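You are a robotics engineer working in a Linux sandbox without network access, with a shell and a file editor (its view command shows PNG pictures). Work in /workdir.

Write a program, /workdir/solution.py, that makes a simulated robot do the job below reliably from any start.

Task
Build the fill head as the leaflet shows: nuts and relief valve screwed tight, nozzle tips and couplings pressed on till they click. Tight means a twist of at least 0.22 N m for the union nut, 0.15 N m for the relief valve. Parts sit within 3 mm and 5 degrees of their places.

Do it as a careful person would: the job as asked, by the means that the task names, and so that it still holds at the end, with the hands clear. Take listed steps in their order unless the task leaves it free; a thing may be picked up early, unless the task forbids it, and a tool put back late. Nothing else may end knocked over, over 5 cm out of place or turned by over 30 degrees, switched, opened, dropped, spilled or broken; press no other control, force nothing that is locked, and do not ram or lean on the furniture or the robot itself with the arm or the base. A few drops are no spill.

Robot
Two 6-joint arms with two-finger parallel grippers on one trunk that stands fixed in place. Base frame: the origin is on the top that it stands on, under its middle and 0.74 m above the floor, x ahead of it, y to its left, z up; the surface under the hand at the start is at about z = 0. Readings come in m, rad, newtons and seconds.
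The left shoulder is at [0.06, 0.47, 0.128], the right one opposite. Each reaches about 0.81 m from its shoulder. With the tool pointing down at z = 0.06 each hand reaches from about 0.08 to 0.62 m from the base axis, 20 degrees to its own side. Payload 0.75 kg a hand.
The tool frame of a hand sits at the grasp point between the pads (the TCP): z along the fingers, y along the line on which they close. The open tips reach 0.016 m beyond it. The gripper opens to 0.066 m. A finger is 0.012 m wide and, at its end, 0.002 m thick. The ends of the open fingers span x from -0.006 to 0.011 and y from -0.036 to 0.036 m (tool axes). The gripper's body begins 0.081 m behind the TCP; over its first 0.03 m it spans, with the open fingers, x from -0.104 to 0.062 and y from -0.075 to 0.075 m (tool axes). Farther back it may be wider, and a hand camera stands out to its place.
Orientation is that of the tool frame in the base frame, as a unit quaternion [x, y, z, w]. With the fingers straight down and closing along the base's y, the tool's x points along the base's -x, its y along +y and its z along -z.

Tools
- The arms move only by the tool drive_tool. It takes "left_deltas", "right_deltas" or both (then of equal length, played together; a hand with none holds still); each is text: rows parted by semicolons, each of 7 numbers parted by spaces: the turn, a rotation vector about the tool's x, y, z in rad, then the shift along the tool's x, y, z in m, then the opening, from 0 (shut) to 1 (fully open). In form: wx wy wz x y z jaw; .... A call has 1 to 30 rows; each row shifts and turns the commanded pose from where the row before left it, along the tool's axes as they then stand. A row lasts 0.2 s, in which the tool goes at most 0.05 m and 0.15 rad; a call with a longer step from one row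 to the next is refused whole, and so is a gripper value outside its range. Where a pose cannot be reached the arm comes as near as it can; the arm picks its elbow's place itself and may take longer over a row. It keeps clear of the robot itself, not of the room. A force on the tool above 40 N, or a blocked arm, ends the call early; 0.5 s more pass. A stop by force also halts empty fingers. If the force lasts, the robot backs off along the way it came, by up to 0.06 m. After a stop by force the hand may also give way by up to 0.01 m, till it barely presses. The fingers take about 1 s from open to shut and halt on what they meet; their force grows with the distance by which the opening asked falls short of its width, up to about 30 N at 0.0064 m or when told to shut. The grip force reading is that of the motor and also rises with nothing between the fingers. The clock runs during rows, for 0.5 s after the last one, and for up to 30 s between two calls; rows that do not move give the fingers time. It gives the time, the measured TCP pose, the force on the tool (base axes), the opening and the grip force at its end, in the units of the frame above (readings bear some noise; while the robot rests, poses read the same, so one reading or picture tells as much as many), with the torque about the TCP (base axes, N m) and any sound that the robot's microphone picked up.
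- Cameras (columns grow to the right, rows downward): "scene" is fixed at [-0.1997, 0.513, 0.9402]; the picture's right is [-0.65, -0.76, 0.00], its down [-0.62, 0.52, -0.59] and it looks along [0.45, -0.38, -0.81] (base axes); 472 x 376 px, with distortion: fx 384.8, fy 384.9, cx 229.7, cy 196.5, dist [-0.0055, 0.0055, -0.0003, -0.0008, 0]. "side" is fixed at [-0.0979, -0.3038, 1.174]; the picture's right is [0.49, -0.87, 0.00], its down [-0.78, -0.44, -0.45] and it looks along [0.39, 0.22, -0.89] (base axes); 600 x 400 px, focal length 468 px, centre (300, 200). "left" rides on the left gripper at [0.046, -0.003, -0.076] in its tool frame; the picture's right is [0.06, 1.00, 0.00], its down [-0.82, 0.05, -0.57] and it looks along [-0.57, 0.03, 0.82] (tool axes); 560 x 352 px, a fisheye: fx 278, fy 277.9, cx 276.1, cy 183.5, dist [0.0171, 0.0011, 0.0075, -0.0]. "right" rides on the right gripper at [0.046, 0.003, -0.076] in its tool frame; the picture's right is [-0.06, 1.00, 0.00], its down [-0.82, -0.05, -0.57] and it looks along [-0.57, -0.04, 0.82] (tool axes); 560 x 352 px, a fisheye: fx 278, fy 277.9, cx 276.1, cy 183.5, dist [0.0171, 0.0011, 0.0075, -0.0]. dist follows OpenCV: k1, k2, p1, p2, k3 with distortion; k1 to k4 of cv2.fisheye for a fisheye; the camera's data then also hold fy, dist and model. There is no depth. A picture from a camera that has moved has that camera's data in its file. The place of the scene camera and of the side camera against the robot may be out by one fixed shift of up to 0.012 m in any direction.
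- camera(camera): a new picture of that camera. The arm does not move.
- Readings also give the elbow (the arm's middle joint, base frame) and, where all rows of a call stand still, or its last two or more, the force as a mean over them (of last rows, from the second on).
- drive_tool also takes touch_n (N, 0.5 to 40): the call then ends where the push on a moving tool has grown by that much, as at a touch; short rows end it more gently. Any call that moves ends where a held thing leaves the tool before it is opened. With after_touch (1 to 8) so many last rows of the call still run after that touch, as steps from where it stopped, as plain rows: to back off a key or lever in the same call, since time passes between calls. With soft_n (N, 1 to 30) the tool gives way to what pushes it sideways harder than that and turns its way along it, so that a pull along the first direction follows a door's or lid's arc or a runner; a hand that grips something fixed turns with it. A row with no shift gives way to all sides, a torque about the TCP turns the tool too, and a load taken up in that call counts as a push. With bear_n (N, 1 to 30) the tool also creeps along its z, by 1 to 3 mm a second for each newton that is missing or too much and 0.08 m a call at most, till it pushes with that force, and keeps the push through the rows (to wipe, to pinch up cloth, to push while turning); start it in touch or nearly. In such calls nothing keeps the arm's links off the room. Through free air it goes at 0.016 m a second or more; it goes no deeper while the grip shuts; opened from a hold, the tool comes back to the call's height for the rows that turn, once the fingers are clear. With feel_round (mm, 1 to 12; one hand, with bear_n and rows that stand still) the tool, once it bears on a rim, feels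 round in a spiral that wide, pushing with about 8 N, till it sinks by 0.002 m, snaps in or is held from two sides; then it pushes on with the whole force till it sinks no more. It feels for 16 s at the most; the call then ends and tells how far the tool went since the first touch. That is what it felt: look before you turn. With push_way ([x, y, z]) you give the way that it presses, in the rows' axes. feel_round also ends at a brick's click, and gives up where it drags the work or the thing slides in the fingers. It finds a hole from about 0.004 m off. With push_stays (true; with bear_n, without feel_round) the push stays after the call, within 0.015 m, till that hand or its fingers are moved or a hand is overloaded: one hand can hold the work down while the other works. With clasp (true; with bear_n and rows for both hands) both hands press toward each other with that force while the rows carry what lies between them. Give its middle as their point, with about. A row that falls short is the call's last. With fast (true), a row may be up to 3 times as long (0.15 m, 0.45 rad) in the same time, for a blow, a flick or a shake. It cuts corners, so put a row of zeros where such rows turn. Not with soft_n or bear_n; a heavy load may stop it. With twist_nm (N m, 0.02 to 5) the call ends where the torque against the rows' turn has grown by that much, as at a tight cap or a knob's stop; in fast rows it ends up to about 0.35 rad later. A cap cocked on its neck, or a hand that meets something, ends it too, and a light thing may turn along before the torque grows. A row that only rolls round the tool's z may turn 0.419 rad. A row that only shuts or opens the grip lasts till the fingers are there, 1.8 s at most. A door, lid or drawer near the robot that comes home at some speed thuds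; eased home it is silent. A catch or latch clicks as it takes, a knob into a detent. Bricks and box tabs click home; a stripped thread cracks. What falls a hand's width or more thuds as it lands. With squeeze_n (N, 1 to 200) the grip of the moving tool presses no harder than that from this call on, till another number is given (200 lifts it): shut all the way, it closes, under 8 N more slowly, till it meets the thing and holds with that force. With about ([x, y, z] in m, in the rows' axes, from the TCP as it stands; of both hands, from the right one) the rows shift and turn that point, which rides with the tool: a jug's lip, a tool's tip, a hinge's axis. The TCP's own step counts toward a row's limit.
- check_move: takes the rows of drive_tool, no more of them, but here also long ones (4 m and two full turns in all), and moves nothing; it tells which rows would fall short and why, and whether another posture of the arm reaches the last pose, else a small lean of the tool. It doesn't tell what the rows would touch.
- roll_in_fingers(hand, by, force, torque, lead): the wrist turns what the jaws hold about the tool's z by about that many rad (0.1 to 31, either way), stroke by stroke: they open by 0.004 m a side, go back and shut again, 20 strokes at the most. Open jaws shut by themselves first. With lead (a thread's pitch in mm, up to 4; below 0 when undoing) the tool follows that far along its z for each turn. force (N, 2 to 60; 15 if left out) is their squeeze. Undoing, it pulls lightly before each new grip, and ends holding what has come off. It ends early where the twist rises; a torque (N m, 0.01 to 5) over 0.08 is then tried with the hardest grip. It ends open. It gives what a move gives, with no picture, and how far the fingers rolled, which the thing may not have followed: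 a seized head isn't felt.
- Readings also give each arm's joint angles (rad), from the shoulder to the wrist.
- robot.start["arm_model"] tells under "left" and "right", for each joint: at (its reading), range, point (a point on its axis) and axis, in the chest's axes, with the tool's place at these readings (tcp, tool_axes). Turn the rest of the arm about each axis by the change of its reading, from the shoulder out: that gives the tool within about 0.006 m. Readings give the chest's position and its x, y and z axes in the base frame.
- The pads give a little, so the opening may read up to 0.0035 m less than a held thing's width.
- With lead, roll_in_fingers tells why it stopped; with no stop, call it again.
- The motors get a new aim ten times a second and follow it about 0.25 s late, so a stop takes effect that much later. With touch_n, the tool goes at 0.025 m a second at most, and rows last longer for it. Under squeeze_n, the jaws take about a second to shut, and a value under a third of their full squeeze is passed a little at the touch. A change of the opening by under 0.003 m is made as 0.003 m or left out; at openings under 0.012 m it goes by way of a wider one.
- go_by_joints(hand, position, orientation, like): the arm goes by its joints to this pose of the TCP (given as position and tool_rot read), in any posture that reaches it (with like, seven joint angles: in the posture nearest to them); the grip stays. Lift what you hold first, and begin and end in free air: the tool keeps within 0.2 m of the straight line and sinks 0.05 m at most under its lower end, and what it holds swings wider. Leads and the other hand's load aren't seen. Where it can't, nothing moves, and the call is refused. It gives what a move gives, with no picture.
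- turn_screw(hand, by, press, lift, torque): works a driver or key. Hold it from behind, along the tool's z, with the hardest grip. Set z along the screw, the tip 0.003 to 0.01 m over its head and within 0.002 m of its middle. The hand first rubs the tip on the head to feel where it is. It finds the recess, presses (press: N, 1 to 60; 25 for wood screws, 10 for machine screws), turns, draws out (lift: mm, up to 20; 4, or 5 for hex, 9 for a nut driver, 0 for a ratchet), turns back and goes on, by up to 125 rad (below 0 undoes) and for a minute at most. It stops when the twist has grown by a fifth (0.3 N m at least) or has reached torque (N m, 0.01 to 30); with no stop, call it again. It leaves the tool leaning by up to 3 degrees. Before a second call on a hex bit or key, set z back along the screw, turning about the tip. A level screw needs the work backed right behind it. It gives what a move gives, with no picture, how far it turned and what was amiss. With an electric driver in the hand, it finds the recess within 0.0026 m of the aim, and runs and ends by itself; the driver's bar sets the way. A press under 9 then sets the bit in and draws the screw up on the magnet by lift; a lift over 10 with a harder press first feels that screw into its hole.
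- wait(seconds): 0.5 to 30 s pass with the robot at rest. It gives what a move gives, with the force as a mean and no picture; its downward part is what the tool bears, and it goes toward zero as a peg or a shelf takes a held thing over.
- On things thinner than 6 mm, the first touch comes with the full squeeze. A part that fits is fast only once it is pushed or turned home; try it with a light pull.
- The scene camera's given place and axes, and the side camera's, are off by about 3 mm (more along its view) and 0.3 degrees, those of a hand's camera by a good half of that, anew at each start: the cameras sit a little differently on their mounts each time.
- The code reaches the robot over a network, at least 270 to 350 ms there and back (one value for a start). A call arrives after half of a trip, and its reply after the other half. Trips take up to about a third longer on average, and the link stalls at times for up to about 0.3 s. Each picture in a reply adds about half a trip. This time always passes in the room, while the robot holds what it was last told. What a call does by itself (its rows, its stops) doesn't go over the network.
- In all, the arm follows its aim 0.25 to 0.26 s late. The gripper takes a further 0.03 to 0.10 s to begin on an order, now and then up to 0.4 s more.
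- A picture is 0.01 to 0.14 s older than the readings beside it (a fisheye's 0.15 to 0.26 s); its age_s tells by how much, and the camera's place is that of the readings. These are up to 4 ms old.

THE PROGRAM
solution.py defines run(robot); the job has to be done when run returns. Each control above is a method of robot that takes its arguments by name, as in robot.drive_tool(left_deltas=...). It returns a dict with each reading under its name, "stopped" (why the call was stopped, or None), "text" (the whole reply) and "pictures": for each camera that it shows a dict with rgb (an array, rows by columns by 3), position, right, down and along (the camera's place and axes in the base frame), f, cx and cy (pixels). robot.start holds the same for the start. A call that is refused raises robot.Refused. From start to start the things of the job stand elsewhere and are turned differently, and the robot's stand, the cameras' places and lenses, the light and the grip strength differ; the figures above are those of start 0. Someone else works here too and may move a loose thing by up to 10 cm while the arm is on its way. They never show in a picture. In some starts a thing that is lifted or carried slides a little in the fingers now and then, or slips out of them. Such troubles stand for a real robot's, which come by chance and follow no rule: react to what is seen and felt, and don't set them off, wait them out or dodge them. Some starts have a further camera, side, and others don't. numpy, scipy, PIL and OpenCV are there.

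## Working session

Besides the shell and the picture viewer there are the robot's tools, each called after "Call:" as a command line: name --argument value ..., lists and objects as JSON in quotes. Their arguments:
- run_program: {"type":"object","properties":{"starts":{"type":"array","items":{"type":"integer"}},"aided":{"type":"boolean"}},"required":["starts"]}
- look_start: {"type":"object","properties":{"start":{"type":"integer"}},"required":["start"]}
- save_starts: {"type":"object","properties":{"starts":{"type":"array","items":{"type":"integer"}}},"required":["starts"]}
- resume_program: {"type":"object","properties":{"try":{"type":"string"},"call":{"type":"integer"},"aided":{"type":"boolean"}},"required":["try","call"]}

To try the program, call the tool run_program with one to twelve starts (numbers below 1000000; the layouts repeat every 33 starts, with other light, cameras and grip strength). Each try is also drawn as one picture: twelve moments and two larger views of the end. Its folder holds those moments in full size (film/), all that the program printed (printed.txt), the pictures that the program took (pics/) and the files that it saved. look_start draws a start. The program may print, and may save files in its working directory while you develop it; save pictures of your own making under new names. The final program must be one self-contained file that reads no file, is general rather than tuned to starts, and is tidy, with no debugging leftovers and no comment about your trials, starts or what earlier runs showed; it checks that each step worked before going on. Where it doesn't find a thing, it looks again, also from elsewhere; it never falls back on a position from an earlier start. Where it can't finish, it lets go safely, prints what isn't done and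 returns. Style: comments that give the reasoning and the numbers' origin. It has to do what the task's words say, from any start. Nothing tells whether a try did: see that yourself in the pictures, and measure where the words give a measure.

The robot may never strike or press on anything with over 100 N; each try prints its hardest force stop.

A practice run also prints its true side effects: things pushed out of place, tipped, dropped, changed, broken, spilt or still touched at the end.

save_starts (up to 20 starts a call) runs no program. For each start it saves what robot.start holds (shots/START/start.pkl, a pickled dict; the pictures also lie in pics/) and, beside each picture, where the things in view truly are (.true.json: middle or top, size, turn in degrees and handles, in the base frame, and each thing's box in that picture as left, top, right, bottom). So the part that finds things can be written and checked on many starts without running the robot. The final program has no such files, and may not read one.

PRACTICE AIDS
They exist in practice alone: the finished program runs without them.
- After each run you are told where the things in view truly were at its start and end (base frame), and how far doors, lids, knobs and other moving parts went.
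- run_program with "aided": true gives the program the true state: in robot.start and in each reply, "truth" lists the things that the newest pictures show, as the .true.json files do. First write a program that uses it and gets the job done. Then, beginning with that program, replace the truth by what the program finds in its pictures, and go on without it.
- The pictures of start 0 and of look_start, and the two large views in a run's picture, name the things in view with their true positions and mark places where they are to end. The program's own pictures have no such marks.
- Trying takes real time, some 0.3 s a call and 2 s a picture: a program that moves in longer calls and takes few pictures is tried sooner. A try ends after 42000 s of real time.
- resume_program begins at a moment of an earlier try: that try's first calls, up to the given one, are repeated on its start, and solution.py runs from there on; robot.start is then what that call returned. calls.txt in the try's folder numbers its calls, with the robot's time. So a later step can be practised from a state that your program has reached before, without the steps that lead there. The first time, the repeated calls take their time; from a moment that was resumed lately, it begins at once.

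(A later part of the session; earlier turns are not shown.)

Call:
run_program --starts '[105,108,111,112,113,114,115,128]'

```text
start 105: the program ran to its end; ended at 3165 s after 1679 calls; force stops 0; side effects: none; picture: runs/069_start105/film.png
truly, at the start (base frame, m): fill tube middle [0.413, 0.211, 0.066], turned -79.0 degrees; can bell middle [0.28, -0.424, 0.015], turned 63.0 degrees; fill tube middle [0.422, 0.167, 0.066], turned -79.0 degrees; can bell middle [0.156, -0.172, 0.015], turned 17.0 degrees; fill tube middle [0.431, 0.123, 0.066], turned -79.0 degrees; can bell middle [0.394, -0.147, 0.015], turned 77.0 degrees; fill tube middle [0.44, 0.079, 0.066], turned -79.0 degrees; can bell middle [0.474, -0.355, 0.015], turned 64.0 degrees; union nut middle [0.143, -0.058, 0.009], turned -140.0 degrees; nozzle tip middle [0.213, -0.516, 0.009], turned -101.0 degrees; union nut middle [0.478, -0.009, 0.009], turned -5.0 degrees; nozzle tip middle [0.341, -0.544, 0.009], turned 171.0 degrees; union nut middle [0.203, 0.22, 0.009], turned 0.0 degrees; nozzle tip middle [0.41, -0.424, 0.009], turned -32.0 degrees; union nut middle [0.241, 0.12, 0.009], turned -3.0 degrees; nozzle tip middle [0.477, -0.534, 0.009], turned -87.0 degrees
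truly, at the end (base frame, m): fill tube middle [0.332, 0.025, 0.102], turned -98.0 degrees; can bell middle [0.332, 0.025, 0.081], turned 104.0 degrees; fill tube middle [0.332, -0.045, 0.102], turned -148.0 degrees; can bell middle [0.332, -0.116, 0.081], turned 0.0 degrees; fill tube middle [0.332, -0.115, 0.102], turned -150.0 degrees; can bell middle [0.332, -0.185, 0.081], turned 123.0 degrees; fill tube middle [0.332, -0.185, 0.102], turned -95.0 degrees; can bell middle [0.332, -0.044, 0.081], turned 109.0 degrees; union nut middle [0.332, -0.185, 0.057], turned 151.0 degrees; nozzle tip middle [0.332, 0.025, 0.16], turned 8.0 degrees; union nut middle [0.332, -0.115, 0.057], turned -57.0 degrees; nozzle tip middle [0.332, -0.115, 0.16], turned 30.0 degrees; union nut middle [0.332, 0.025, 0.057], turned -127.0 degrees; nozzle tip middle [0.332, -0.185, 0.16], turned -19.0 degrees; union nut middle [0.332, -0.045, 0.057], turned -108.0 degrees; nozzle tip middle [0.332, -0.045, 0.16], turned 42.0 degrees
nozzle tip 1: the robot doesn't let the right arm go there
The fill head is complete.

start 108: the program ran to its end; ended at 2592 s after 1164 calls; force stops 0; side effects: none; picture: runs/069_start108/film.png
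truly, at the start (base frame, m): fill tube middle [0.336, 0.347, 0.066], turned -70.0 degrees; can bell middle [0.448, -0.074, 0.015], turned -33.0 degrees; fill tube middle [0.352, 0.305, 0.066], turned -70.0 degrees; can bell middle [0.246, -0.402, 0.015], turned -57.0 degrees; fill tube middle [0.367, 0.263, 0.066], turned -70.0 degrees; can bell middle [0.639, -0.444, 0.015], turned -149.0 degrees; fill tube middle [0.383, 0.221, 0.066], turned -70.0 degrees; can bell middle [0.344, -0.336, 0.015], turned -18.0 degrees; union nut middle [0.566, 0.119, 0.009], turned 63.0 degrees; nozzle tip middle [0.449, -0.382, 0.009], turned 147.0 degrees; union nut middle [0.208, -0.147, 0.009], turned 103.0 degrees; nozzle tip middle [0.135, -0.14, 0.009], turned 143.0 degrees; union nut middle [0.156, 0.235, 0.009], turned 109.0 degrees; nozzle tip middle [0.506, -0.297, 0.009], turned 125.0 degrees; union nut middle [0.598, 0.26, 0.009], turned -37.0 degrees; nozzle tip middle [0.235, -0.492, 0.009], turned 48.0 degrees
truly, at the end (base frame, m): fill tube middle [0.332, 0.025, 0.102], turned -98.0 degrees; can bell middle [0.332, -0.114, 0.081], turned -25.0 degrees; fill tube middle [0.332, -0.045, 0.102], turned -146.0 degrees; can bell middle [0.332, -0.045, 0.081], turned -16.0 degrees; fill tube middle [0.332, -0.115, 0.102], turned -139.0 degrees; can bell middle [0.332, 0.025, 0.081], turned -108.0 degrees; fill tube middle [0.332, -0.185, 0.102], turned -170.0 degrees; can bell middle [0.333, -0.185, 0.081], turned -1.0 degrees; union nut middle [0.332, -0.115, 0.057], turned 10.0 degrees; nozzle tip middle [0.332, -0.045, 0.16], turned 68.0 degrees; union nut middle [0.332, -0.185, 0.057], turned 113.0 degrees; nozzle tip middle [0.332, -0.115, 0.16], turned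 -23.0 degrees; union nut middle [0.332, -0.045, 0.057], turned 97.0 degrees; nozzle tip middle [0.332, -0.185, 0.16], turned 153.0 degrees; union nut middle [0.332, 0.025, 0.057], turned -78.0 degrees; nozzle tip middle [0.331, 0.025, 0.16], turned 52.0 degrees
The fill head is complete.

start 111: the program ran to its end; ended at 3271 s after 1630 calls; force stops 0; side effects: none; picture: runs/069_start111/film.png
truly, at the start (base frame, m): fill tube middle [0.38, 0.348, 0.066], turned -107.0 degrees; can bell middle [0.377, -0.07, 0.015], turned 124.0 degrees; fill tube middle [0.367, 0.305, 0.066], turned -107.0 degrees; can bell middle [0.038, -0.239, 0.015], turned -152.0 degrees; fill tube middle [0.353, 0.262, 0.066], turned -107.0 degrees; can bell middle [0.153, 0.054, 0.015], turned -13.0 degrees; fill tube middle [0.34, 0.219, 0.066], turned -107.0 degrees; can bell middle [0.3, -0.48, 0.015], turned 81.0 degrees; union nut middle [0.344, 0.083, 0.009], turned 162.0 degrees; nozzle tip middle [0.154, -0.2, 0.009], turned -89.0 degrees; union nut middle [0.071, 0.052, 0.009], turned 78.0 degrees; nozzle tip middle [0.363, -0.307, 0.009], turned -165.0 degrees; union nut middle [0.22, 0.386, 0.009], turned -151.0 degrees; nozzle tip middle [0.341, -0.251, 0.009], turned -167.0 degrees; union nut middle [0.151, 0.176, 0.009], turned 140.0 degrees; nozzle tip middle [0.399, -0.358, 0.009], turned 146.0 degrees
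truly, at the end (base frame, m): fill tube middle [0.282, 0.075, 0.102], turned -148.0 degrees; can bell middle [0.282, -0.135, 0.081], turned 139.0 degrees; fill tube middle [0.282, 0.005, 0.102], turned -154.0 degrees; can bell middle [0.282, 0.005, 0.081], turned 166.0 degrees; fill tube middle [0.282, -0.065, 0.102], turned -165.0 degrees; can bell middle [0.282, -0.065, 0.081], turned -45.0 degrees; fill tube middle [0.282, -0.135, 0.102], turned -162.0 degrees; can bell middle [0.281, 0.075, 0.081], turned -3.0 degrees; union nut middle [0.282, -0.135, 0.057], turned -175.0 degrees; nozzle tip middle [0.282, -0.065, 0.16], turned 76.0 degrees; union nut middle [0.282, -0.065, 0.057], turned 78.0 degrees; nozzle tip middle [0.282, 0.005, 0.16], turned -98.0 degrees; union nut middle [0.282, 0.075, 0.057], turned -78.0 degrees; nozzle tip middle [0.282, -0.135, 0.16], turned 72.0 degrees; union nut middle [0.282, 0.005, 0.057], turned 91.0 degrees; nozzle tip middle [0.282, 0.075, 0.16], turned 138.0 degrees
relief valve: the relief valve has slipped out of the fingers
relief valve: the relief valve lies another way round
relief valve: the relief valve has slipped out of the fingers
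grey coupling on GAS: the coupling has slipped out of the fingers
The fill head is complete.

start 112: the program ran to its end; ended at 2877 s after 1411 calls; force stops 0; side effects: none; picture: runs/069_start112/film.png
truly, at the start (base frame, m): fill tube middle [0.434, 0.26, 0.066], turned -95.0 degrees; can bell middle [0.256, -0.325, 0.015], turned -16.0 degrees; fill tube middle [0.431, 0.216, 0.066], turned -95.0 degrees; can bell middle [0.438, -0.133, 0.015], turned 46.0 degrees; fill tube middle [0.427, 0.171, 0.066], turned -95.0 degrees; can bell middle [0.275, -0.521, 0.015], turned 10.0 degrees; fill tube middle [0.423, 0.126, 0.066], turned -95.0 degrees; can bell middle [0.403, -0.27, 0.015], turned 96.0 degrees; union nut middle [0.19, -0.078, 0.009], turned 96.0 degrees; nozzle tip middle [0.212, -0.227, 0.009], turned -120.0 degrees; union nut middle [0.21, 0.423, 0.009], turned 87.0 degrees; nozzle tip middle [0.586, -0.307, 0.009], turned 55.0 degrees; union nut middle [0.264, 0.248, 0.009], turned -164.0 degrees; nozzle tip middle [0.502, -0.376, 0.009], turned 6.0 degrees; union nut middle [0.122, 0.319, 0.009], turned 115.0 degrees; nozzle tip middle [0.215, -0.476, 0.009], turned 6.0 degrees
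truly, at the end (base frame, m): fill tube middle [0.332, 0.025, 0.102], turned -126.0 degrees; can bell middle [0.332, -0.044, 0.081], turned 13.0 degrees; fill tube middle [0.332, -0.045, 0.102], turned -141.0 degrees; can bell middle [0.332, -0.114, 0.081], turned 41.0 degrees; fill tube middle [0.332, -0.115, 0.102], turned -141.0 degrees; can bell middle [0.331, 0.025, 0.081], turned 77.0 degrees; fill tube middle [0.332, -0.186, 0.102], turned -99.0 degrees; can bell middle [0.332, -0.185, 0.081], turned 115.0 degrees; union nut middle [0.332, -0.185, 0.057], turned -167.0 degrees; nozzle tip middle [0.332, -0.186, 0.16], turned 50.0 degrees; union nut middle [0.332, 0.025, 0.057], turned -109.0 degrees; nozzle tip middle [0.332, -0.045, 0.16], turned 30.0 degrees; union nut middle [0.332, -0.115, 0.057], turned 67.0 degrees; nozzle tip middle [0.332, -0.115, 0.16], turned 9.0 degrees; union nut middle [0.332, -0.045, 0.057], turned 39.0 degrees; nozzle tip middle [0.332, 0.026, 0.16], turned 52.0 degrees
The fill head is complete.

start 113: the program ran to its end; ended at 2596 s after 1223 calls; force stops 0; side effects: none; picture: runs/069_start113/film.png
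truly, at the start (base frame, m): fill tube middle [0.392, 0.392, 0.066], turned -80.0 degrees; can bell middle [0.415, 0.057, 0.015], turned -17.0 degrees; fill tube middle [0.399, 0.347, 0.066], turned -80.0 degrees; can bell middle [0.414, -0.124, 0.015], turned 166.0 degrees; fill tube middle [0.407, 0.303, 0.066], turned -80.0 degrees; can bell middle [0.178, -0.141, 0.015], turned 114.0 degrees; fill tube middle [0.414, 0.259, 0.066], turned -80.0 degrees; can bell middle [0.379, -0.343, 0.015], turned 150.0 degrees; union nut middle [0.052, 0.087, 0.009], turned -165.0 degrees; nozzle tip middle [0.258, -0.484, 0.009], turned -108.0 degrees; union nut middle [0.435, 0.136, 0.009], turned 50.0 degrees; nozzle tip middle [0.521, -0.017, 0.009], turned 66.0 degrees; union nut middle [0.298, 0.37, 0.009], turned 76.0 degrees; nozzle tip middle [0.095, -0.136, 0.009], turned -33.0 degrees; union nut middle [0.188, 0.196, 0.009], turned -89.0 degrees; nozzle tip middle [0.415, -0.204, 0.009], turned 42.0 degrees
truly, at the end (base frame, m): fill tube middle [0.332, 0.125, 0.102], turned -118.0 degrees; can bell middle [0.332, -0.015, 0.081], turned 38.0 degrees; fill tube middle [0.332, 0.055, 0.102], turned -133.0 degrees; can bell middle [0.332, -0.085, 0.081], turned -161.0 degrees; fill tube middle [0.332, -0.015, 0.102], turned -150.0 degrees; can bell middle [0.332, 0.055, 0.081], turned 133.0 degrees; fill tube middle [0.332, -0.085, 0.102], turned -156.0 degrees; can bell middle [0.332, 0.126, 0.081], turned -133.0 degrees; union nut middle [0.332, 0.055, 0.057], turned -174.0 degrees; nozzle tip middle [0.332, 0.125, 0.16], turned 7.0 degrees; union nut middle [0.332, -0.085, 0.057], turned 159.0 degrees; nozzle tip middle [0.332, -0.015, 0.16], turned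 -48.0 degrees; union nut middle [0.332, 0.125, 0.057], turned 38.0 degrees; nozzle tip middle [0.332, 0.056, 0.16], turned 11.0 degrees; union nut middle [0.332, -0.015, 0.057], turned -85.0 degrees; nozzle tip middle [0.332, -0.085, 0.16], turned -92.0 degrees
union nut 2: the union nut is not where it was
The fill head is complete.

start 114: the program ran to its end; ended at 2571 s after 1213 calls; force stops 0; side effects: none; picture: runs/069_start114/film.png
truly, at the start (base frame, m): fill tube middle [0.453, 0.249, 0.066], turned -95.0 degrees; can bell middle [0.097, -0.305, 0.015], turned -171.0 degrees; fill tube middle [0.449, 0.204, 0.066], turned -95.0 degrees; can bell middle [0.426, -0.204, 0.015], turned -105.0 degrees; fill tube middle [0.445, 0.159, 0.066], turned -95.0 degrees; can bell middle [0.413, -0.072, 0.015], turned -177.0 degrees; fill tube middle [0.441, 0.114, 0.066], turned -95.0 degrees; can bell middle [0.63, -0.306, 0.015], turned -13.0 degrees; union nut middle [0.048, 0.129, 0.009], turned 163.0 degrees; nozzle tip middle [0.142, -0.174, 0.009], turned 163.0 degrees; union nut middle [0.482, 0.015, 0.009], turned -79.0 degrees; nozzle tip middle [0.302, -0.298, 0.009], turned -137.0 degrees; union nut middle [0.058, 0.282, 0.009], turned 50.0 degrees; nozzle tip middle [0.326, -0.509, 0.009], turned 100.0 degrees; union nut middle [0.318, 0.403, 0.009], turned 4.0 degrees; nozzle tip middle [0.346, -0.341, 0.009], turned -176.0 degrees
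truly, at the end (base frame, m): fill tube middle [0.332, 0.025, 0.102], turned -126.0 degrees; can bell middle [0.332, -0.045, 0.081], turned 165.0 degrees; fill tube middle [0.332, -0.045, 0.102], turned -159.0 degrees; can bell middle [0.332, -0.185, 0.081], turned -99.0 degrees; fill tube middle [0.332, -0.115, 0.102], turned -155.0 degrees; can bell middle [0.332, -0.114, 0.081], turned -151.0 degrees; fill tube middle [0.332, -0.185, 0.102], turned -116.0 degrees; can bell middle [0.331, 0.025, 0.081], turned 44.0 degrees; union nut middle [0.332, 0.025, 0.057], turned 113.0 degrees; nozzle tip middle [0.332, -0.115, 0.16], turned 64.0 degrees; union nut middle [0.332, -0.185, 0.057], turned -80.0 degrees; nozzle tip middle [0.332, -0.045, 0.16], turned 47.0 degrees; union nut middle [0.332, -0.115, 0.057], turned 20.0 degrees; nozzle tip middle [0.331, 0.026, 0.16], turned 59.0 degrees; union nut middle [0.332, -0.045, 0.057], turned -172.0 degrees; nozzle tip middle [0.332, -0.185, 0.16], turned -11.0 degrees
union nut 3: the union nut has slipped out of the fingers
The fill head is complete.

start 115: the program ran to its end; ended at 2601 s after 1225 calls; force stops 0; side effects: none; picture: runs/069_start115/film.png
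truly, at the start (base frame, m): fill tube middle [0.312, 0.306, 0.066], turned -62.0 degrees; can bell middle [0.467, -0.171, 0.015], turned -135.0 degrees; fill tube middle [0.332, 0.266, 0.066], turned -62.0 degrees; can bell middle [0.391, -0.06, 0.015], turned 23.0 degrees; fill tube middle [0.353, 0.226, 0.066], turned -62.0 degrees; can bell middle [0.482, -0.572, 0.015], turned 140.0 degrees; fill tube middle [0.374, 0.186, 0.066], turned -62.0 degrees; can bell middle [0.394, -0.333, 0.015], turned 105.0 degrees; union nut middle [0.462, 0.294, 0.009], turned -167.0 degrees; nozzle tip middle [0.363, -0.264, 0.009], turned 158.0 degrees; union nut middle [0.429, 0.075, 0.009], turned -152.0 degrees; nozzle tip middle [0.182, -0.339, 0.009], turned 135.0 degrees; union nut middle [0.145, -0.105, 0.009], turned 71.0 degrees; nozzle tip middle [0.433, -0.499, 0.009], turned -176.0 degrees; union nut middle [0.21, 0.128, 0.009], turned -39.0 degrees; nozzle tip middle [0.295, -0.532, 0.009], turned 28.0 degrees
truly, at the end (base frame, m): fill tube middle [0.332, 0.025, 0.102], turned -76.0 degrees; can bell middle [0.332, -0.185, 0.081], turned -139.0 degrees; fill tube middle [0.332, -0.045, 0.102], turned -151.0 degrees; can bell middle [0.332, -0.114, 0.081], turned 83.0 degrees; fill tube middle [0.332, -0.115, 0.102], turned -141.0 degrees; can bell middle [0.331, 0.025, 0.081], turned -135.0 degrees; fill tube middle [0.332, -0.185, 0.102], turned -169.0 degrees; can bell middle [0.333, -0.045, 0.081], turned 141.0 degrees; union nut middle [0.332, 0.025, 0.057], turned 119.0 degrees; nozzle tip middle [0.332, -0.115, 0.16], turned 41.0 degrees; union nut middle [0.332, -0.115, 0.057], turned -70.0 degrees; nozzle tip middle [0.332, -0.185, 0.16],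 turned -10.0 degrees; union nut middle [0.332, -0.185, 0.057], turned 134.0 degrees; nozzle tip middle [0.332, -0.046, 0.16], turned 38.0 degrees; union nut middle [0.332, -0.045, 0.057], turned -109.0 degrees; nozzle tip middle [0.332, 0.025, 0.16], turned 69.0 degrees
The fill head is complete.

start 128: the program ran to its end; ended at 2762 s after 1355 calls; force stops 0; side effects: none; picture: runs/069_start128/film.png
truly, at the start (base frame, m): fill tube middle [0.282, 0.266, 0.066], turned -54.0 degrees; can bell middle [0.216, -0.367, 0.015], turned -123.0 degrees; fill tube middle [0.308, 0.23, 0.066], turned -54.0 degrees; can bell middle [0.434, -0.108, 0.015], turned 124.0 degrees; fill tube middle [0.335, 0.193, 0.066], turned -54.0 degrees; can bell middle [0.468, -0.259, 0.015], turned -143.0 degrees; fill tube middle [0.362, 0.157, 0.066], turned -54.0 degrees; can bell middle [0.235, -0.579, 0.015], turned 157.0 degrees; union nut middle [0.452, 0.186, 0.009], turned -33.0 degrees; nozzle tip middle [0.378, -0.339, 0.009], turned 0.0 degrees; union nut middle [0.394, 0.356, 0.009], turned 7.0 degrees; nozzle tip middle [0.239, -0.288, 0.009], turned -26.0 degrees; union nut middle [0.212, 0.06, 0.009], turned 141.0 degrees; nozzle tip middle [0.295, -0.381, 0.009], turned 67.0 degrees; union nut middle [0.188, 0.255, 0.009], turned -30.0 degrees; nozzle tip middle [0.497, -0.479, 0.009], turned -75.0 degrees
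truly, at the end (base frame, m): fill tube middle [0.332, 0.025, 0.102], turned -74.0 degrees; can bell middle [0.332, -0.045, 0.081], turned -104.0 degrees; fill tube middle [0.332, -0.045, 0.102], turned 21.0 degrees; can bell middle [0.333, -0.186, 0.081], turned 120.0 degrees; fill tube middle [0.332, -0.116, 0.102], turned 44.0 degrees; can bell middle [0.332, -0.115, 0.081], turned -129.0 degrees; fill tube middle [0.332, -0.186, 0.102], turned -93.0 degrees; can bell middle [0.331, 0.025, 0.081], turned -105.0 degrees; union nut middle [0.332, -0.115, 0.057], turned -172.0 degrees; nozzle tip middle [0.332, -0.116, 0.16], turned -25.0 degrees; union nut middle [0.332, 0.025, 0.057], turned 88.0 degrees; nozzle tip middle [0.332, -0.186, 0.16], turned 49.0 degrees; union nut middle [0.332, -0.185, 0.057], turned 113.0 degrees; nozzle tip middle [0.332, -0.045, 0.16], turned -11.0 degrees; union nut middle [0.332, -0.045, 0.057], turned -130.0 degrees; nozzle tip middle [0.332, 0.025, 0.16], turned 139.0 degrees
black coupling on BEER: the coupling is not where it was
The fill head is complete.
```

```bash
cd /workdir; cat endv.py; python endv.py 069 2>/dev/null
```

```text
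# endv.py RUN: for each start the last film frame (cropped) and the last hand picture
import sys,glob,cv2,numpy as np,os,re
out=[]
for d in sorted(glob.glob('runs/%s_start*'%sys.argv[1]),key=lambda d:int(d.split('start')[1])):
    if len(sys.argv)>2 and d.split('start')[1] not in sys.argv[2:]: continue
    f=cv2.imread(sorted(glob.glob(d+'/film/*.png'))[-1])
    P=sorted(glob.glob(d+'/pics/*.png'),key=lambda p:int(os.path.basename(p).split('_')[0]))
    hsv=cv2.cvtColor(f,cv2.COLOR_BGR2HSV); m=(abs(hsv[...,0].astype(int)-108)<8)&(hsv[...,1]>130)&(hsv[...,2]>50)
    y,x=np.median(np.argwhere(m),0).astype(int); r=58
    c=cv2.resize(cv2.copyMakeBorder(f,r,r,r,r,0)[y:y+2*r,x:x+2*r],(352,352),interpolation=cv2.INTER_CUBIC)
    im=np.hstack([c,cv2.imread(P[-1])]); cv2.putText(im,d.split('_')[-1],(5,20),0,0.7,(0,255,255),2); out.append(im)
if len(out)%2: out.append(0*out[0])
cv2.imwrite('v/m.png',np.vstack([np.hstack(out[i:i+2]) for i in range(0,len(out),2)]))
```

View /workdir/v/m.png

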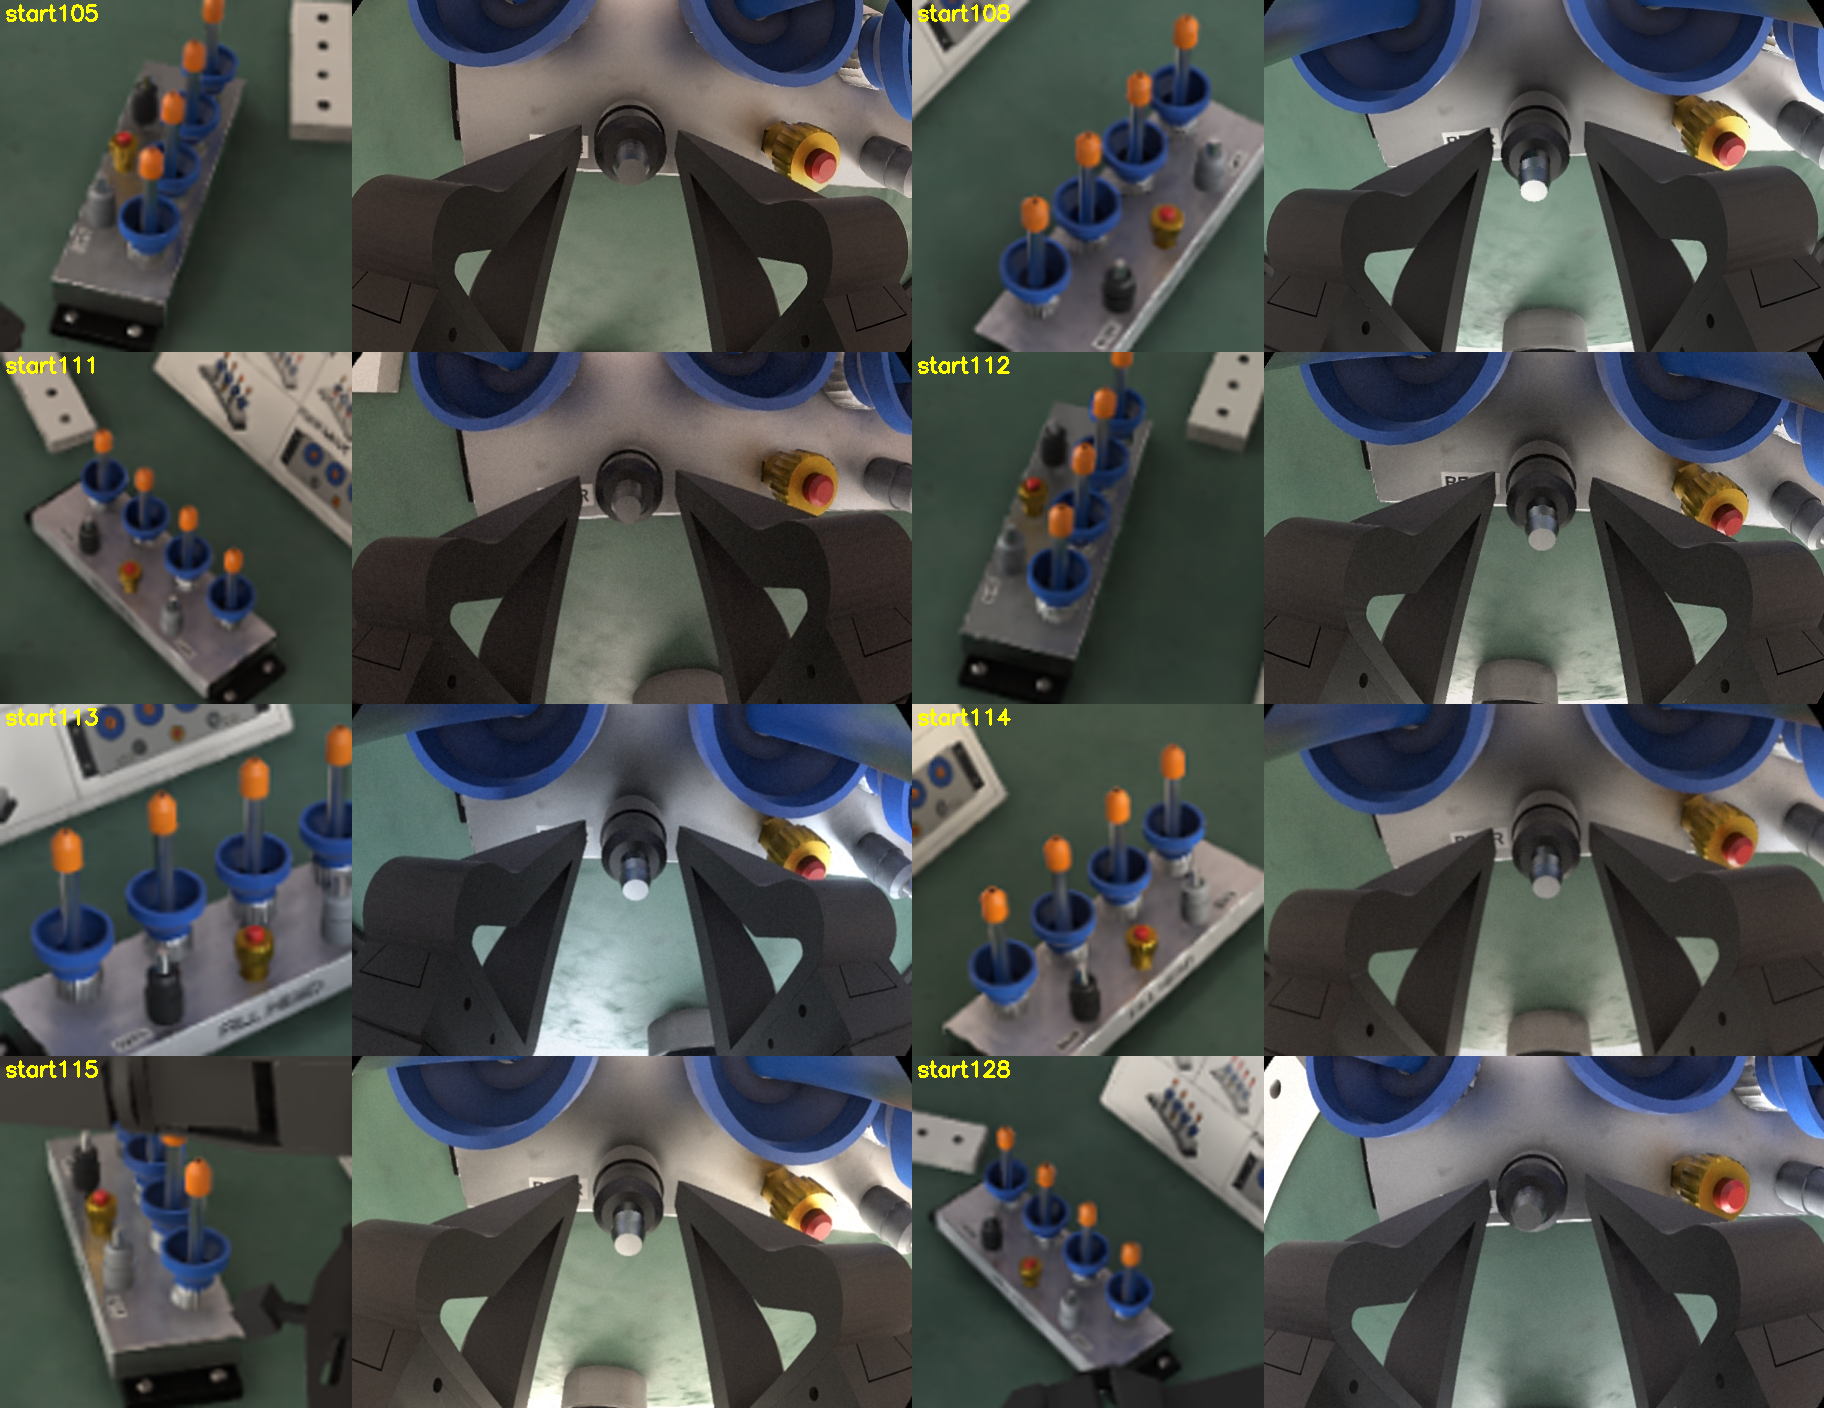

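```bash
cd /workdir && cmp solution.py final_069.py; rm -rf runs/069_*/pics
```

```text
(no output)
```

Call:
run_program --starts '[116,117,118,119,120,122,123,125]'

```text
start 116: the program ran to its end; ended at 2907 s after 1486 calls; force stops 0; side effects: none; picture: runs/070_start116/film.png
truly, at the start (base frame, m): fill tube middle [0.313, 0.329, 0.066], turned -75.0 degrees; can bell middle [0.377, -0.105, 0.015], turned 83.0 degrees; fill tube middle [0.324, 0.285, 0.066], turned -75.0 degrees; can bell middle [0.097, -0.279, 0.015], turned -125.0 degrees; fill tube middle [0.335, 0.242, 0.066], turned -75.0 degrees; can bell middle [0.336, -0.296, 0.015], turned 47.0 degrees; fill tube middle [0.347, 0.198, 0.066], turned -75.0 degrees; can bell middle [0.429, -0.306, 0.015], turned 98.0 degrees; union nut middle [0.234, 0.209, 0.009], turned 163.0 degrees; nozzle tip middle [0.396, -0.43, 0.009], turned -125.0 degrees; union nut middle [0.156, -0.01, 0.009], turned -26.0 degrees; nozzle tip middle [0.219, -0.232, 0.009], turned -166.0 degrees; union nut middle [0.249, 0.43, 0.009], turned 123.0 degrees; nozzle tip middle [0.307, -0.452, 0.009], turned 120.0 degrees; union nut middle [0.12, 0.286, 0.009], turned 130.0 degrees; nozzle tip middle [0.441, -0.168, 0.009], turned -4.0 degrees
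truly, at the end (base frame, m): fill tube middle [0.282, 0.075, 0.102], turned -109.0 degrees; can bell middle [0.282, -0.135, 0.081], turned 96.0 degrees; fill tube middle [0.282, 0.005, 0.102], turned -79.0 degrees; can bell middle [0.282, 0.005, 0.081], turned -141.0 degrees; fill tube middle [0.282, -0.065, 0.102], turned -163.0 degrees; can bell middle [0.282, -0.065, 0.081], turned 80.0 degrees; fill tube middle [0.282, -0.135, 0.102], turned -160.0 degrees; can bell middle [0.282, 0.075, 0.081], turned 26.0 degrees; union nut middle [0.282, -0.065, 0.057], turned -6.0 degrees; nozzle tip middle [0.282, 0.005, 0.16], turned 112.0 degrees; union nut middle [0.282, -0.135, 0.057], turned 93.0 degrees; nozzle tip middle [0.282, -0.065, 0.16], turned 79.0 degrees; union nut middle [0.282, 0.075, 0.057], turned 47.0 degrees; nozzle tip middle [0.282, 0.075, 0.16], turned -119.0 degrees; union nut middle [0.282, 0.005, 0.057], turned -84.0 degrees; nozzle tip middle [0.282, -0.135, 0.16], turned 64.0 degrees
union nut 2: the union nut is not where it was
The fill head is complete.

start 117: the program ran to its end; ended at 3513 s after 1710 calls; force stops 2, the hardest at 40 N; side effects: none; picture: runs/070_start117/film.png
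truly, at the start (base frame, m): fill tube middle [0.497, 0.415, 0.066], turned -116.0 degrees; can bell middle [0.084, -0.289, 0.015], turned -165.0 degrees; fill tube middle [0.478, 0.374, 0.066], turned -116.0 degrees; can bell middle [0.384, -0.212, 0.015], turned -8.0 degrees; fill tube middle [0.458, 0.334, 0.066], turned -116.0 degrees; can bell middle [0.411, -0.483, 0.015], turned 5.0 degrees; fill tube middle [0.438, 0.293, 0.066], turned -116.0 degrees; can bell middle [0.443, -0.301, 0.015], turned 0.0 degrees; union nut middle [0.467, -0.062, 0.009], turned -110.0 degrees; nozzle tip middle [0.212, -0.458, 0.009], turned -32.0 degrees; union nut middle [0.439, 0.068, 0.009], turned -148.0 degrees; nozzle tip middle [0.535, -0.264, 0.009], turned 165.0 degrees; union nut middle [0.284, 0.313, 0.009], turned 96.0 degrees; nozzle tip middle [0.38, -0.28, 0.009], turned 168.0 degrees; union nut middle [0.242, 0.083, 0.009], turned 87.0 degrees; nozzle tip middle [0.392, -0.042, 0.009], turned -79.0 degrees
truly, at the end (base frame, m): fill tube middle [0.332, 0.125, 0.102], turned -150.0 degrees; can bell middle [0.332, 0.055, 0.081], turned 40.0 degrees; fill tube middle [0.332, 0.055, 0.102], turned -164.0 degrees; can bell middle [0.331, -0.085, 0.081], turned 14.0 degrees; fill tube middle [0.332, -0.015, 0.102], turned -154.0 degrees; can bell middle [0.332, 0.125, 0.081], turned 121.0 degrees; fill tube middle [0.332, -0.085, 0.102], turned -173.0 degrees; can bell middle [0.333, -0.016, 0.081], turned 31.0 degrees; union nut middle [0.332, -0.085, 0.057], turned -94.0 degrees; nozzle tip middle [0.332, 0.125, 0.16], turned 6.0 degrees; union nut middle [0.332, 0.055, 0.057], turned -83.0 degrees; nozzle tip middle [0.332, 0.055, 0.16], turned 7.0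 degrees; union nut middle [0.332, 0.125, 0.057], turned 178.0 degrees; nozzle tip middle [0.332, -0.015, 0.16], turned -128.0 degrees; union nut middle [0.332, -0.015, 0.057], turned 76.0 degrees; nozzle tip middle [0.332, -0.085, 0.16], turned -11.0 degrees
relief valve: the relief valve is not where it was
can bell 3: out of the right arm's reach
nozzle tip 3: the nozzle tip 3 doesn't click
nozzle tip 3: the nozzle tip 3 has come off
The fill head is complete.

start 118: the program ran to its end; ended at 2745 s after 1311 calls; force stops 0; side effects: none; picture: runs/070_start118/film.png
truly, at the start (base frame, m): fill tube middle [0.426, 0.231, 0.066], turned -71.0 degrees; can bell middle [0.559, -0.38, 0.015], turned 109.0 degrees; fill tube middle [0.441, 0.189, 0.066], turned -71.0 degrees; can bell middle [0.358, -0.444, 0.015], turned 130.0 degrees; fill tube middle [0.456, 0.146, 0.066], turned -71.0 degrees; can bell middle [0.204, -0.172, 0.015], turned 33.0 degrees; fill tube middle [0.47, 0.104, 0.066], turned -71.0 degrees; can bell middle [0.227, -0.417, 0.015], turned -138.0 degrees; union nut middle [0.163, -0.085, 0.009], turned 49.0 degrees; nozzle tip middle [0.271, -0.511, 0.009], turned 1.0 degrees; union nut middle [0.247, 0.226, 0.009], turned -93.0 degrees; nozzle tip middle [0.386, -0.536, 0.009], turned 110.0 degrees; union nut middle [0.121, 0.359, 0.009], turned -110.0 degrees; nozzle tip middle [0.404, -0.191, 0.009], turned -45.0 degrees; union nut middle [0.312, 0.352, 0.009], turned -145.0 degrees; nozzle tip middle [0.227, -0.521, 0.009], turned 171.0 degrees
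truly, at the end (base frame, m): fill tube middle [0.332, 0.025, 0.102], turned -95.0 degrees; can bell middle [0.331, 0.026, 0.081], turned 161.0 degrees; fill tube middle [0.332, -0.045, 0.102], turned -148.0 degrees; can bell middle [0.331, -0.046, 0.081], turned -171.0 degrees; fill tube middle [0.332, -0.115, 0.102], turned -157.0 degrees; can bell middle [0.332, -0.185, 0.081], turned -57.0 degrees; fill tube middle [0.332, -0.185, 0.102], turned -162.0 degrees; can bell middle [0.333, -0.114, 0.081], turned -104.0 degrees; union nut middle [0.332, -0.185, 0.057], turned 61.0 degrees; nozzle tip middle [0.333, -0.115, 0.16], turned 149.0 degrees; union nut middle [0.332, -0.115, 0.057], turned -4.0 degrees; nozzle tip middle [0.332, 0.025, 0.16], turned 134.0 degrees; union nut middle [0.332, 0.025, 0.057], turned -12.0 degrees; nozzle tip middle [0.332, -0.185, 0.16], turned 52.0 degrees; union nut middle [0.332, -0.045, 0.057], turned 39.0 degrees; nozzle tip middle [0.332, -0.045, 0.16], turned 75.0 degrees
The fill head is complete.

start 119: the program ran to its end; ended at 2992 s after 1474 calls; force stops 0; side effects: none; picture: runs/070_start119/film.png
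truly, at the start (base frame, m): fill tube middle [0.475, 0.309, 0.066], turned -103.0 degrees; can bell middle [0.438, -0.129, 0.015], turned -48.0 degrees; fill tube middle [0.465, 0.265, 0.066], turned -103.0 degrees; can bell middle [0.36, -0.322, 0.015], turned -32.0 degrees; fill tube middle [0.455, 0.221, 0.066], turned -103.0 degrees; can bell middle [0.187, -0.124, 0.015], turned 74.0 degrees; fill tube middle [0.445, 0.177, 0.066], turned -103.0 degrees; can bell middle [0.161, -0.226, 0.015], turned 53.0 degrees; union nut middle [0.209, 0.008, 0.009], turned -41.0 degrees; nozzle tip middle [0.253, -0.331, 0.009], turned 55.0 degrees; union nut middle [0.126, 0.05, 0.009], turned -15.0 degrees; nozzle tip middle [0.179, -0.365, 0.009], turned -22.0 degrees; union nut middle [0.152, 0.288, 0.009], turned -116.0 degrees; nozzle tip middle [0.281, -0.395, 0.009], turned -56.0 degrees; union nut middle [0.362, 0.154, 0.009], turned 149.0 degrees; nozzle tip middle [0.505, -0.551, 0.009], turned 74.0 degrees
truly, at the end (base frame, m): fill tube middle [0.332, 0.025, 0.102], turned -141.0 degrees; can bell middle [0.332, -0.185, 0.081], turned -41.0 degrees; fill tube middle [0.332, -0.045, 0.102], turned -148.0 degrees; can bell middle [0.332, 0.025, 0.081], turned 8.0 degrees; fill tube middle [0.332, -0.116, 0.102], turned -152.0 degrees; can bell middle [0.332, -0.116, 0.081], turned 55.0 degrees; fill tube middle [0.332, -0.185, 0.102], turned -168.0 degrees; can bell middle [0.332, -0.045, 0.081], turned 37.0 degrees; union nut middle [0.332, -0.185, 0.057], turned 11.0 degrees; nozzle tip middle [0.332, -0.116, 0.16], turned -1.0 degrees; union nut middle [0.332, -0.115, 0.057], turned -112.0 degrees; nozzle tip middle [0.332, -0.045, 0.16], turned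 -1.0 degrees; union nut middle [0.332, 0.025, 0.057], turned 162.0 degrees; nozzle tip middle [0.332, -0.186, 0.16], turned 43.0 degrees; union nut middle [0.332, -0.045, 0.057], turned 158.0 degrees; nozzle tip middle [0.332, 0.026, 0.16], turned 90.0 degrees
relief valve: the relief valve has slipped out of the fingers
relief valve: the relief valve has slipped out of the fingers
grey coupling on GAS: the coupling has slipped out of the fingers
The fill head is complete.

start 120: the program ran to its end; ended at 3164 s after 1726 calls; force stops 1, the hardest at 40 N; side effects: none; picture: runs/070_start120/film.png
truly, at the start (base frame, m): fill tube middle [0.292, 0.319, 0.066], turned -50.0 degrees; can bell middle [0.219, -0.462, 0.015], turned -125.0 degrees; fill tube middle [0.321, 0.284, 0.066], turned -50.0 degrees; can bell middle [0.175, -0.129, 0.015], turned 63.0 degrees; fill tube middle [0.35, 0.25, 0.066], turned -50.0 degrees; can bell middle [0.436, -0.426, 0.015], turned 133.0 degrees; fill tube middle [0.379, 0.215, 0.066], turned -50.0 degrees; can bell middle [0.466, -0.026, 0.015], turned 61.0 degrees; union nut middle [0.202, -0.028, 0.009], turned 67.0 degrees; nozzle tip middle [0.16, -0.369, 0.009], turned -57.0 degrees; union nut middle [0.201, 0.059, 0.009], turned 176.0 degrees; nozzle tip middle [0.288, -0.313, 0.009], turned -73.0 degrees; union nut middle [0.182, 0.361, 0.009], turned -175.0 degrees; nozzle tip middle [0.341, -0.477, 0.009], turned 124.0 degrees; union nut middle [0.479, 0.374, 0.009], turned -101.0 degrees; nozzle tip middle [0.603, -0.526, 0.009], turned -130.0 degrees
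truly, at the end (base frame, m): fill tube middle [0.332, 0.025, 0.102], turned -71.0 degrees; can bell middle [0.331, 0.025, 0.081], turned 154.0 degrees; fill tube middle [0.332, -0.045, 0.102], turned 54.0 degrees; can bell middle [0.332, -0.185, 0.081], turned 31.0 degrees; fill tube middle [0.332, -0.115, 0.102], turned 43.0 degrees; can bell middle [0.331, -0.045, 0.081], turned -178.0 degrees; fill tube middle [0.332, -0.185, 0.102], turned -76.0 degrees; can bell middle [0.332, -0.114, 0.081], turned 66.0 degrees; union nut middle [0.332, -0.185, 0.057], turned 66.0 degrees; nozzle tip middle [0.332, 0.025, 0.16], turned -82.0 degrees; union nut middle [0.332, -0.115, 0.057], turned 104.0 degrees; nozzle tip middle [0.332, -0.185, 0.16], turned 46.0 degrees; union nut middle [0.332, -0.045, 0.057], turned 61.0 degrees; nozzle tip middle [0.332, -0.115, 0.16], turned 5.0 degrees; union nut middle [0.332, 0.025, 0.057], turned -80.0 degrees; nozzle tip middle [0.332, -0.045, 0.16], turned 53.0 degrees
union nut 1: the union nut is not where it was
nozzle tip 1: the robot doesn't let the right arm go there
The fill head is complete.

start 122: the program ran to its end; ended at 2801 s after 1373 calls; force stops 0; side effects: none; picture: runs/070_start122/film.png
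truly, at the start (base frame, m): fill tube middle [0.204, 0.293, 0.066], turned -103.0 degrees; can bell middle [0.18, -0.348, 0.015], turned -37.0 degrees; fill tube middle [0.194, 0.249, 0.066], turned -103.0 degrees; can bell middle [0.101, -0.203, 0.015], turned -106.0 degrees; fill tube middle [0.184, 0.205, 0.066], turned -103.0 degrees; can bell middle [0.392, -0.161, 0.015], turned -121.0 degrees; fill tube middle [0.173, 0.162, 0.066], turned -103.0 degrees; can bell middle [0.319, -0.348, 0.015], turned -67.0 degrees; union nut middle [0.388, 0.011, 0.009], turned 83.0 degrees; nozzle tip middle [0.403, -0.526, 0.009], turned 178.0 degrees; union nut middle [-0.029, 0.287, 0.009], turned -74.0 degrees; nozzle tip middle [0.254, -0.315, 0.009], turned -100.0 degrees; union nut middle [0.389, 0.225, 0.009], turned -120.0 degrees; nozzle tip middle [0.389, -0.383, 0.009], turned 38.0 degrees; union nut middle [0.096, 0.063, 0.009], turned -157.0 degrees; nozzle tip middle [0.358, -0.236, 0.009], turned 116.0 degrees
truly, at the end (base frame, m): fill tube middle [0.232, 0.025, 0.102], turned -121.0 degrees; can bell middle [0.231, -0.044, 0.081], turned -17.0 degrees; fill tube middle [0.232, -0.045, 0.102], turned -105.0 degrees; can bell middle [0.232, -0.184, 0.081], turned -138.0 degrees; fill tube middle [0.232, -0.115, 0.102], turned -156.0 degrees; can bell middle [0.231, -0.115, 0.081], turned -111.0 degrees; fill tube middle [0.232, -0.185, 0.102], turned -115.0 degrees; can bell middle [0.232, 0.025, 0.081], turned 22.0 degrees; union nut middle [0.232, -0.185, 0.057], turned 88.0 degrees; nozzle tip middle [0.232, 0.025, 0.16], turned -34.0 degrees; union nut middle [0.232, 0.025, 0.057], turned 57.0 degrees; nozzle tip middle [0.232, -0.185, 0.16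], turned 139.0 degrees; union nut middle [0.232, -0.045, 0.057], turned -48.0 degrees; nozzle tip middle [0.232, -0.045, 0.16], turned 141.0 degrees; union nut middle [0.232, -0.115, 0.057], turned 45.0 degrees; nozzle tip middle [0.232, -0.115, 0.16], turned 129.0 degrees
nozzle tip 2: the nozzle tip is not where it was
nozzle tip 2: the nozzle tip lies another way round
The fill head is complete.

start 123: the program ran to its end; ended at 2442 s after 1111 calls; force stops 0; side effects: none; picture: runs/070_start123/film.png
truly, at the start (base frame, m): fill tube middle [0.372, 0.282, 0.066], turned -115.0 degrees; can bell middle [0.466, -0.209, 0.015], turned -93.0 degrees; fill tube middle [0.353, 0.242, 0.066], turned -115.0 degrees; can bell middle [0.536, -0.375, 0.015], turned -89.0 degrees; fill tube middle [0.334, 0.201, 0.066], turned -115.0 degrees; can bell middle [0.181, -0.281, 0.015], turned -18.0 degrees; fill tube middle [0.315, 0.16, 0.066], turned -115.0 degrees; can bell middle [0.257, -0.5, 0.015], turned -173.0 degrees; union nut middle [0.43, 0.04, 0.009], turned -48.0 degrees; nozzle tip middle [0.29, -0.299, 0.009], turned 56.0 degrees; union nut middle [0.488, -0.03, 0.009], turned 27.0 degrees; nozzle tip middle [0.397, -0.352, 0.009], turned -113.0 degrees; union nut middle [0.094, 0.112, 0.009], turned 14.0 degrees; nozzle tip middle [0.344, -0.322, 0.009], turned 107.0 degrees; union nut middle [0.175, 0.157, 0.009], turned -9.0 degrees; nozzle tip middle [0.436, -0.297, 0.009], turned 178.0 degrees
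truly, at the end (base frame, m): fill tube middle [0.332, 0.025, 0.102], turned -142.0 degrees; can bell middle [0.332, -0.185, 0.081], turned -82.0 degrees; fill tube middle [0.332, -0.045, 0.102], turned -146.0 degrees; can bell middle [0.332, -0.045, 0.081], turned -38.0 degrees; fill tube middle [0.332, -0.115, 0.102], turned -172.0 degrees; can bell middle [0.332, -0.116, 0.081], turned -14.0 degrees; fill tube middle [0.332, -0.185, 0.102], turned -153.0 degrees; can bell middle [0.332, 0.025, 0.081], turned -108.0 degrees; union nut middle [0.332, -0.115, 0.057], turned -130.0 degrees; nozzle tip middle [0.332, -0.115, 0.16], turned -8.0 degrees; union nut middle [0.332, -0.185, 0.057], turned 12.0 degrees; nozzle tip middle [0.332, 0.025, 0.16], turned -18.0 degrees; union nut middle [0.332, 0.025, 0.057], turned 71.0 degrees; nozzle tip middle [0.332, -0.045, 0.16], turned -98.0 degrees; union nut middle [0.332, -0.045, 0.057], turned -85.0 degrees; nozzle tip middle [0.332, -0.185, 0.16], turned -34.0 degrees
The fill head is complete.

start 125: the program ran to its end; ended at 2418 s after 1239 calls; force stops 0; side effects: none; picture: runs/070_start125/film.png
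truly, at the start (base frame, m): fill tube middle [0.375, 0.366, 0.066], turned -97.0 degrees; can bell middle [0.172, 0.0, 0.015], turned -106.0 degrees; fill tube middle [0.37, 0.322, 0.066], turned -97.0 degrees; can bell middle [0.094, -0.32, 0.015], turned 36.0 degrees; fill tube middle [0.364, 0.277, 0.066], turned -97.0 degrees; can bell middle [0.339, -0.332, 0.015], turned 84.0 degrees; fill tube middle [0.359, 0.232, 0.066], turned -97.0 degrees; can bell middle [0.331, -0.181, 0.015], turned 4.0 degrees; union nut middle [0.411, 0.114, 0.009], turned 88.0 degrees; nozzle tip middle [0.376, -0.024, 0.009], turned 163.0 degrees; union nut middle [0.377, 0.474, 0.009], turned 17.0 degrees; nozzle tip middle [0.467, -0.094, 0.009], turned -47.0 degrees; union nut middle [0.218, 0.326, 0.009], turned -69.0 degrees; nozzle tip middle [0.358, -0.267, 0.009], turned -30.0 degrees; union nut middle [0.26, 0.441, 0.009], turned 2.0 degrees; nozzle tip middle [0.468, -0.044, 0.009], turned -14.0 degrees
truly, at the end (base frame, m): fill tube middle [0.282, 0.175, 0.102], turned -126.0 degrees; can bell middle [0.282, -0.035, 0.081], turned 121.0 degrees; fill tube middle [0.282, 0.105, 0.102], turned -151.0 degrees; can bell middle [0.282, 0.175, 0.081], turned 77.0 degrees; fill tube middle [0.282, 0.035, 0.102], turned -150.0 degrees; can bell middle [0.282, 0.105, 0.081], turned 154.0 degrees; fill tube middle [0.282, -0.035, 0.102], turned -108.0 degrees; can bell middle [0.281, 0.035, 0.081], turned 17.0 degrees; union nut middle [0.282, -0.035, 0.057], turned 164.0 degrees; nozzle tip middle [0.281, -0.035, 0.16], turned 49.0 degrees; union nut middle [0.282, 0.175, 0.057], turned -147.0 degrees; nozzle tip middle [0.282, 0.105, 0.16], turned 99.0 degrees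; union nut middle [0.282, 0.035, 0.057], turned -139.0 degrees; nozzle tip middle [0.282, 0.175, 0.16], turned 113.0 degrees; union nut middle [0.282, 0.105, 0.057], turned -105.0 degrees; nozzle tip middle [0.282, 0.035, 0.16], turned -116.0 degrees
The fill head is complete.
```

```bash
cd /workdir; python endv.py 070 2>/dev/null; cp v/m.png v/end070.png; cat sur.py
```

```text
# sur.py RUN_START: find the surveys (36 evenly spaced pictures) among the pictures and show the pictures before each
import sys,glob,cv2,numpy as np,os,json
d='runs/'+sys.argv[1]; P=sorted(glob.glob(d+'/pics/*.png'),key=lambda p:int(os.path.basename(p).split('_')[0]))
z=[json.load(open(p[:-3]+'json'))['position'][2] for p in P]; n=[int(os.path.basename(p).split('_')[0]) for p in P]
hi=np.array(z)>0.26; runs=[]; i=0
while i<len(P):
    j=i
    while j<len(P) and hi[j]: j+=1
    if j-i>=20: runs.append((i,j))
    i=j+1
print(sys.argv[1],len(P),[(i,n[i],j-i) for i,j in runs])
k=int(sys.argv[2]); ims=[]
for i,j in runs[1:]:
    row=[]
    for p in P[i-k:i]:
        im=cv2.resize(cv2.imread(p),None,fx=.75,fy=.75,interpolation=cv2.INTER_AREA); cv2.putText(im,sys.argv[1][9:]+' '+os.path.basename(p),(5,18),0,.55,(0,255,255),2); row.append(im)
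    ims.append(np.hstack(row))
if ims: cv2.imwrite('v/s_%s.png'%sys.argv[1][9:],np.vstack(ims))
```

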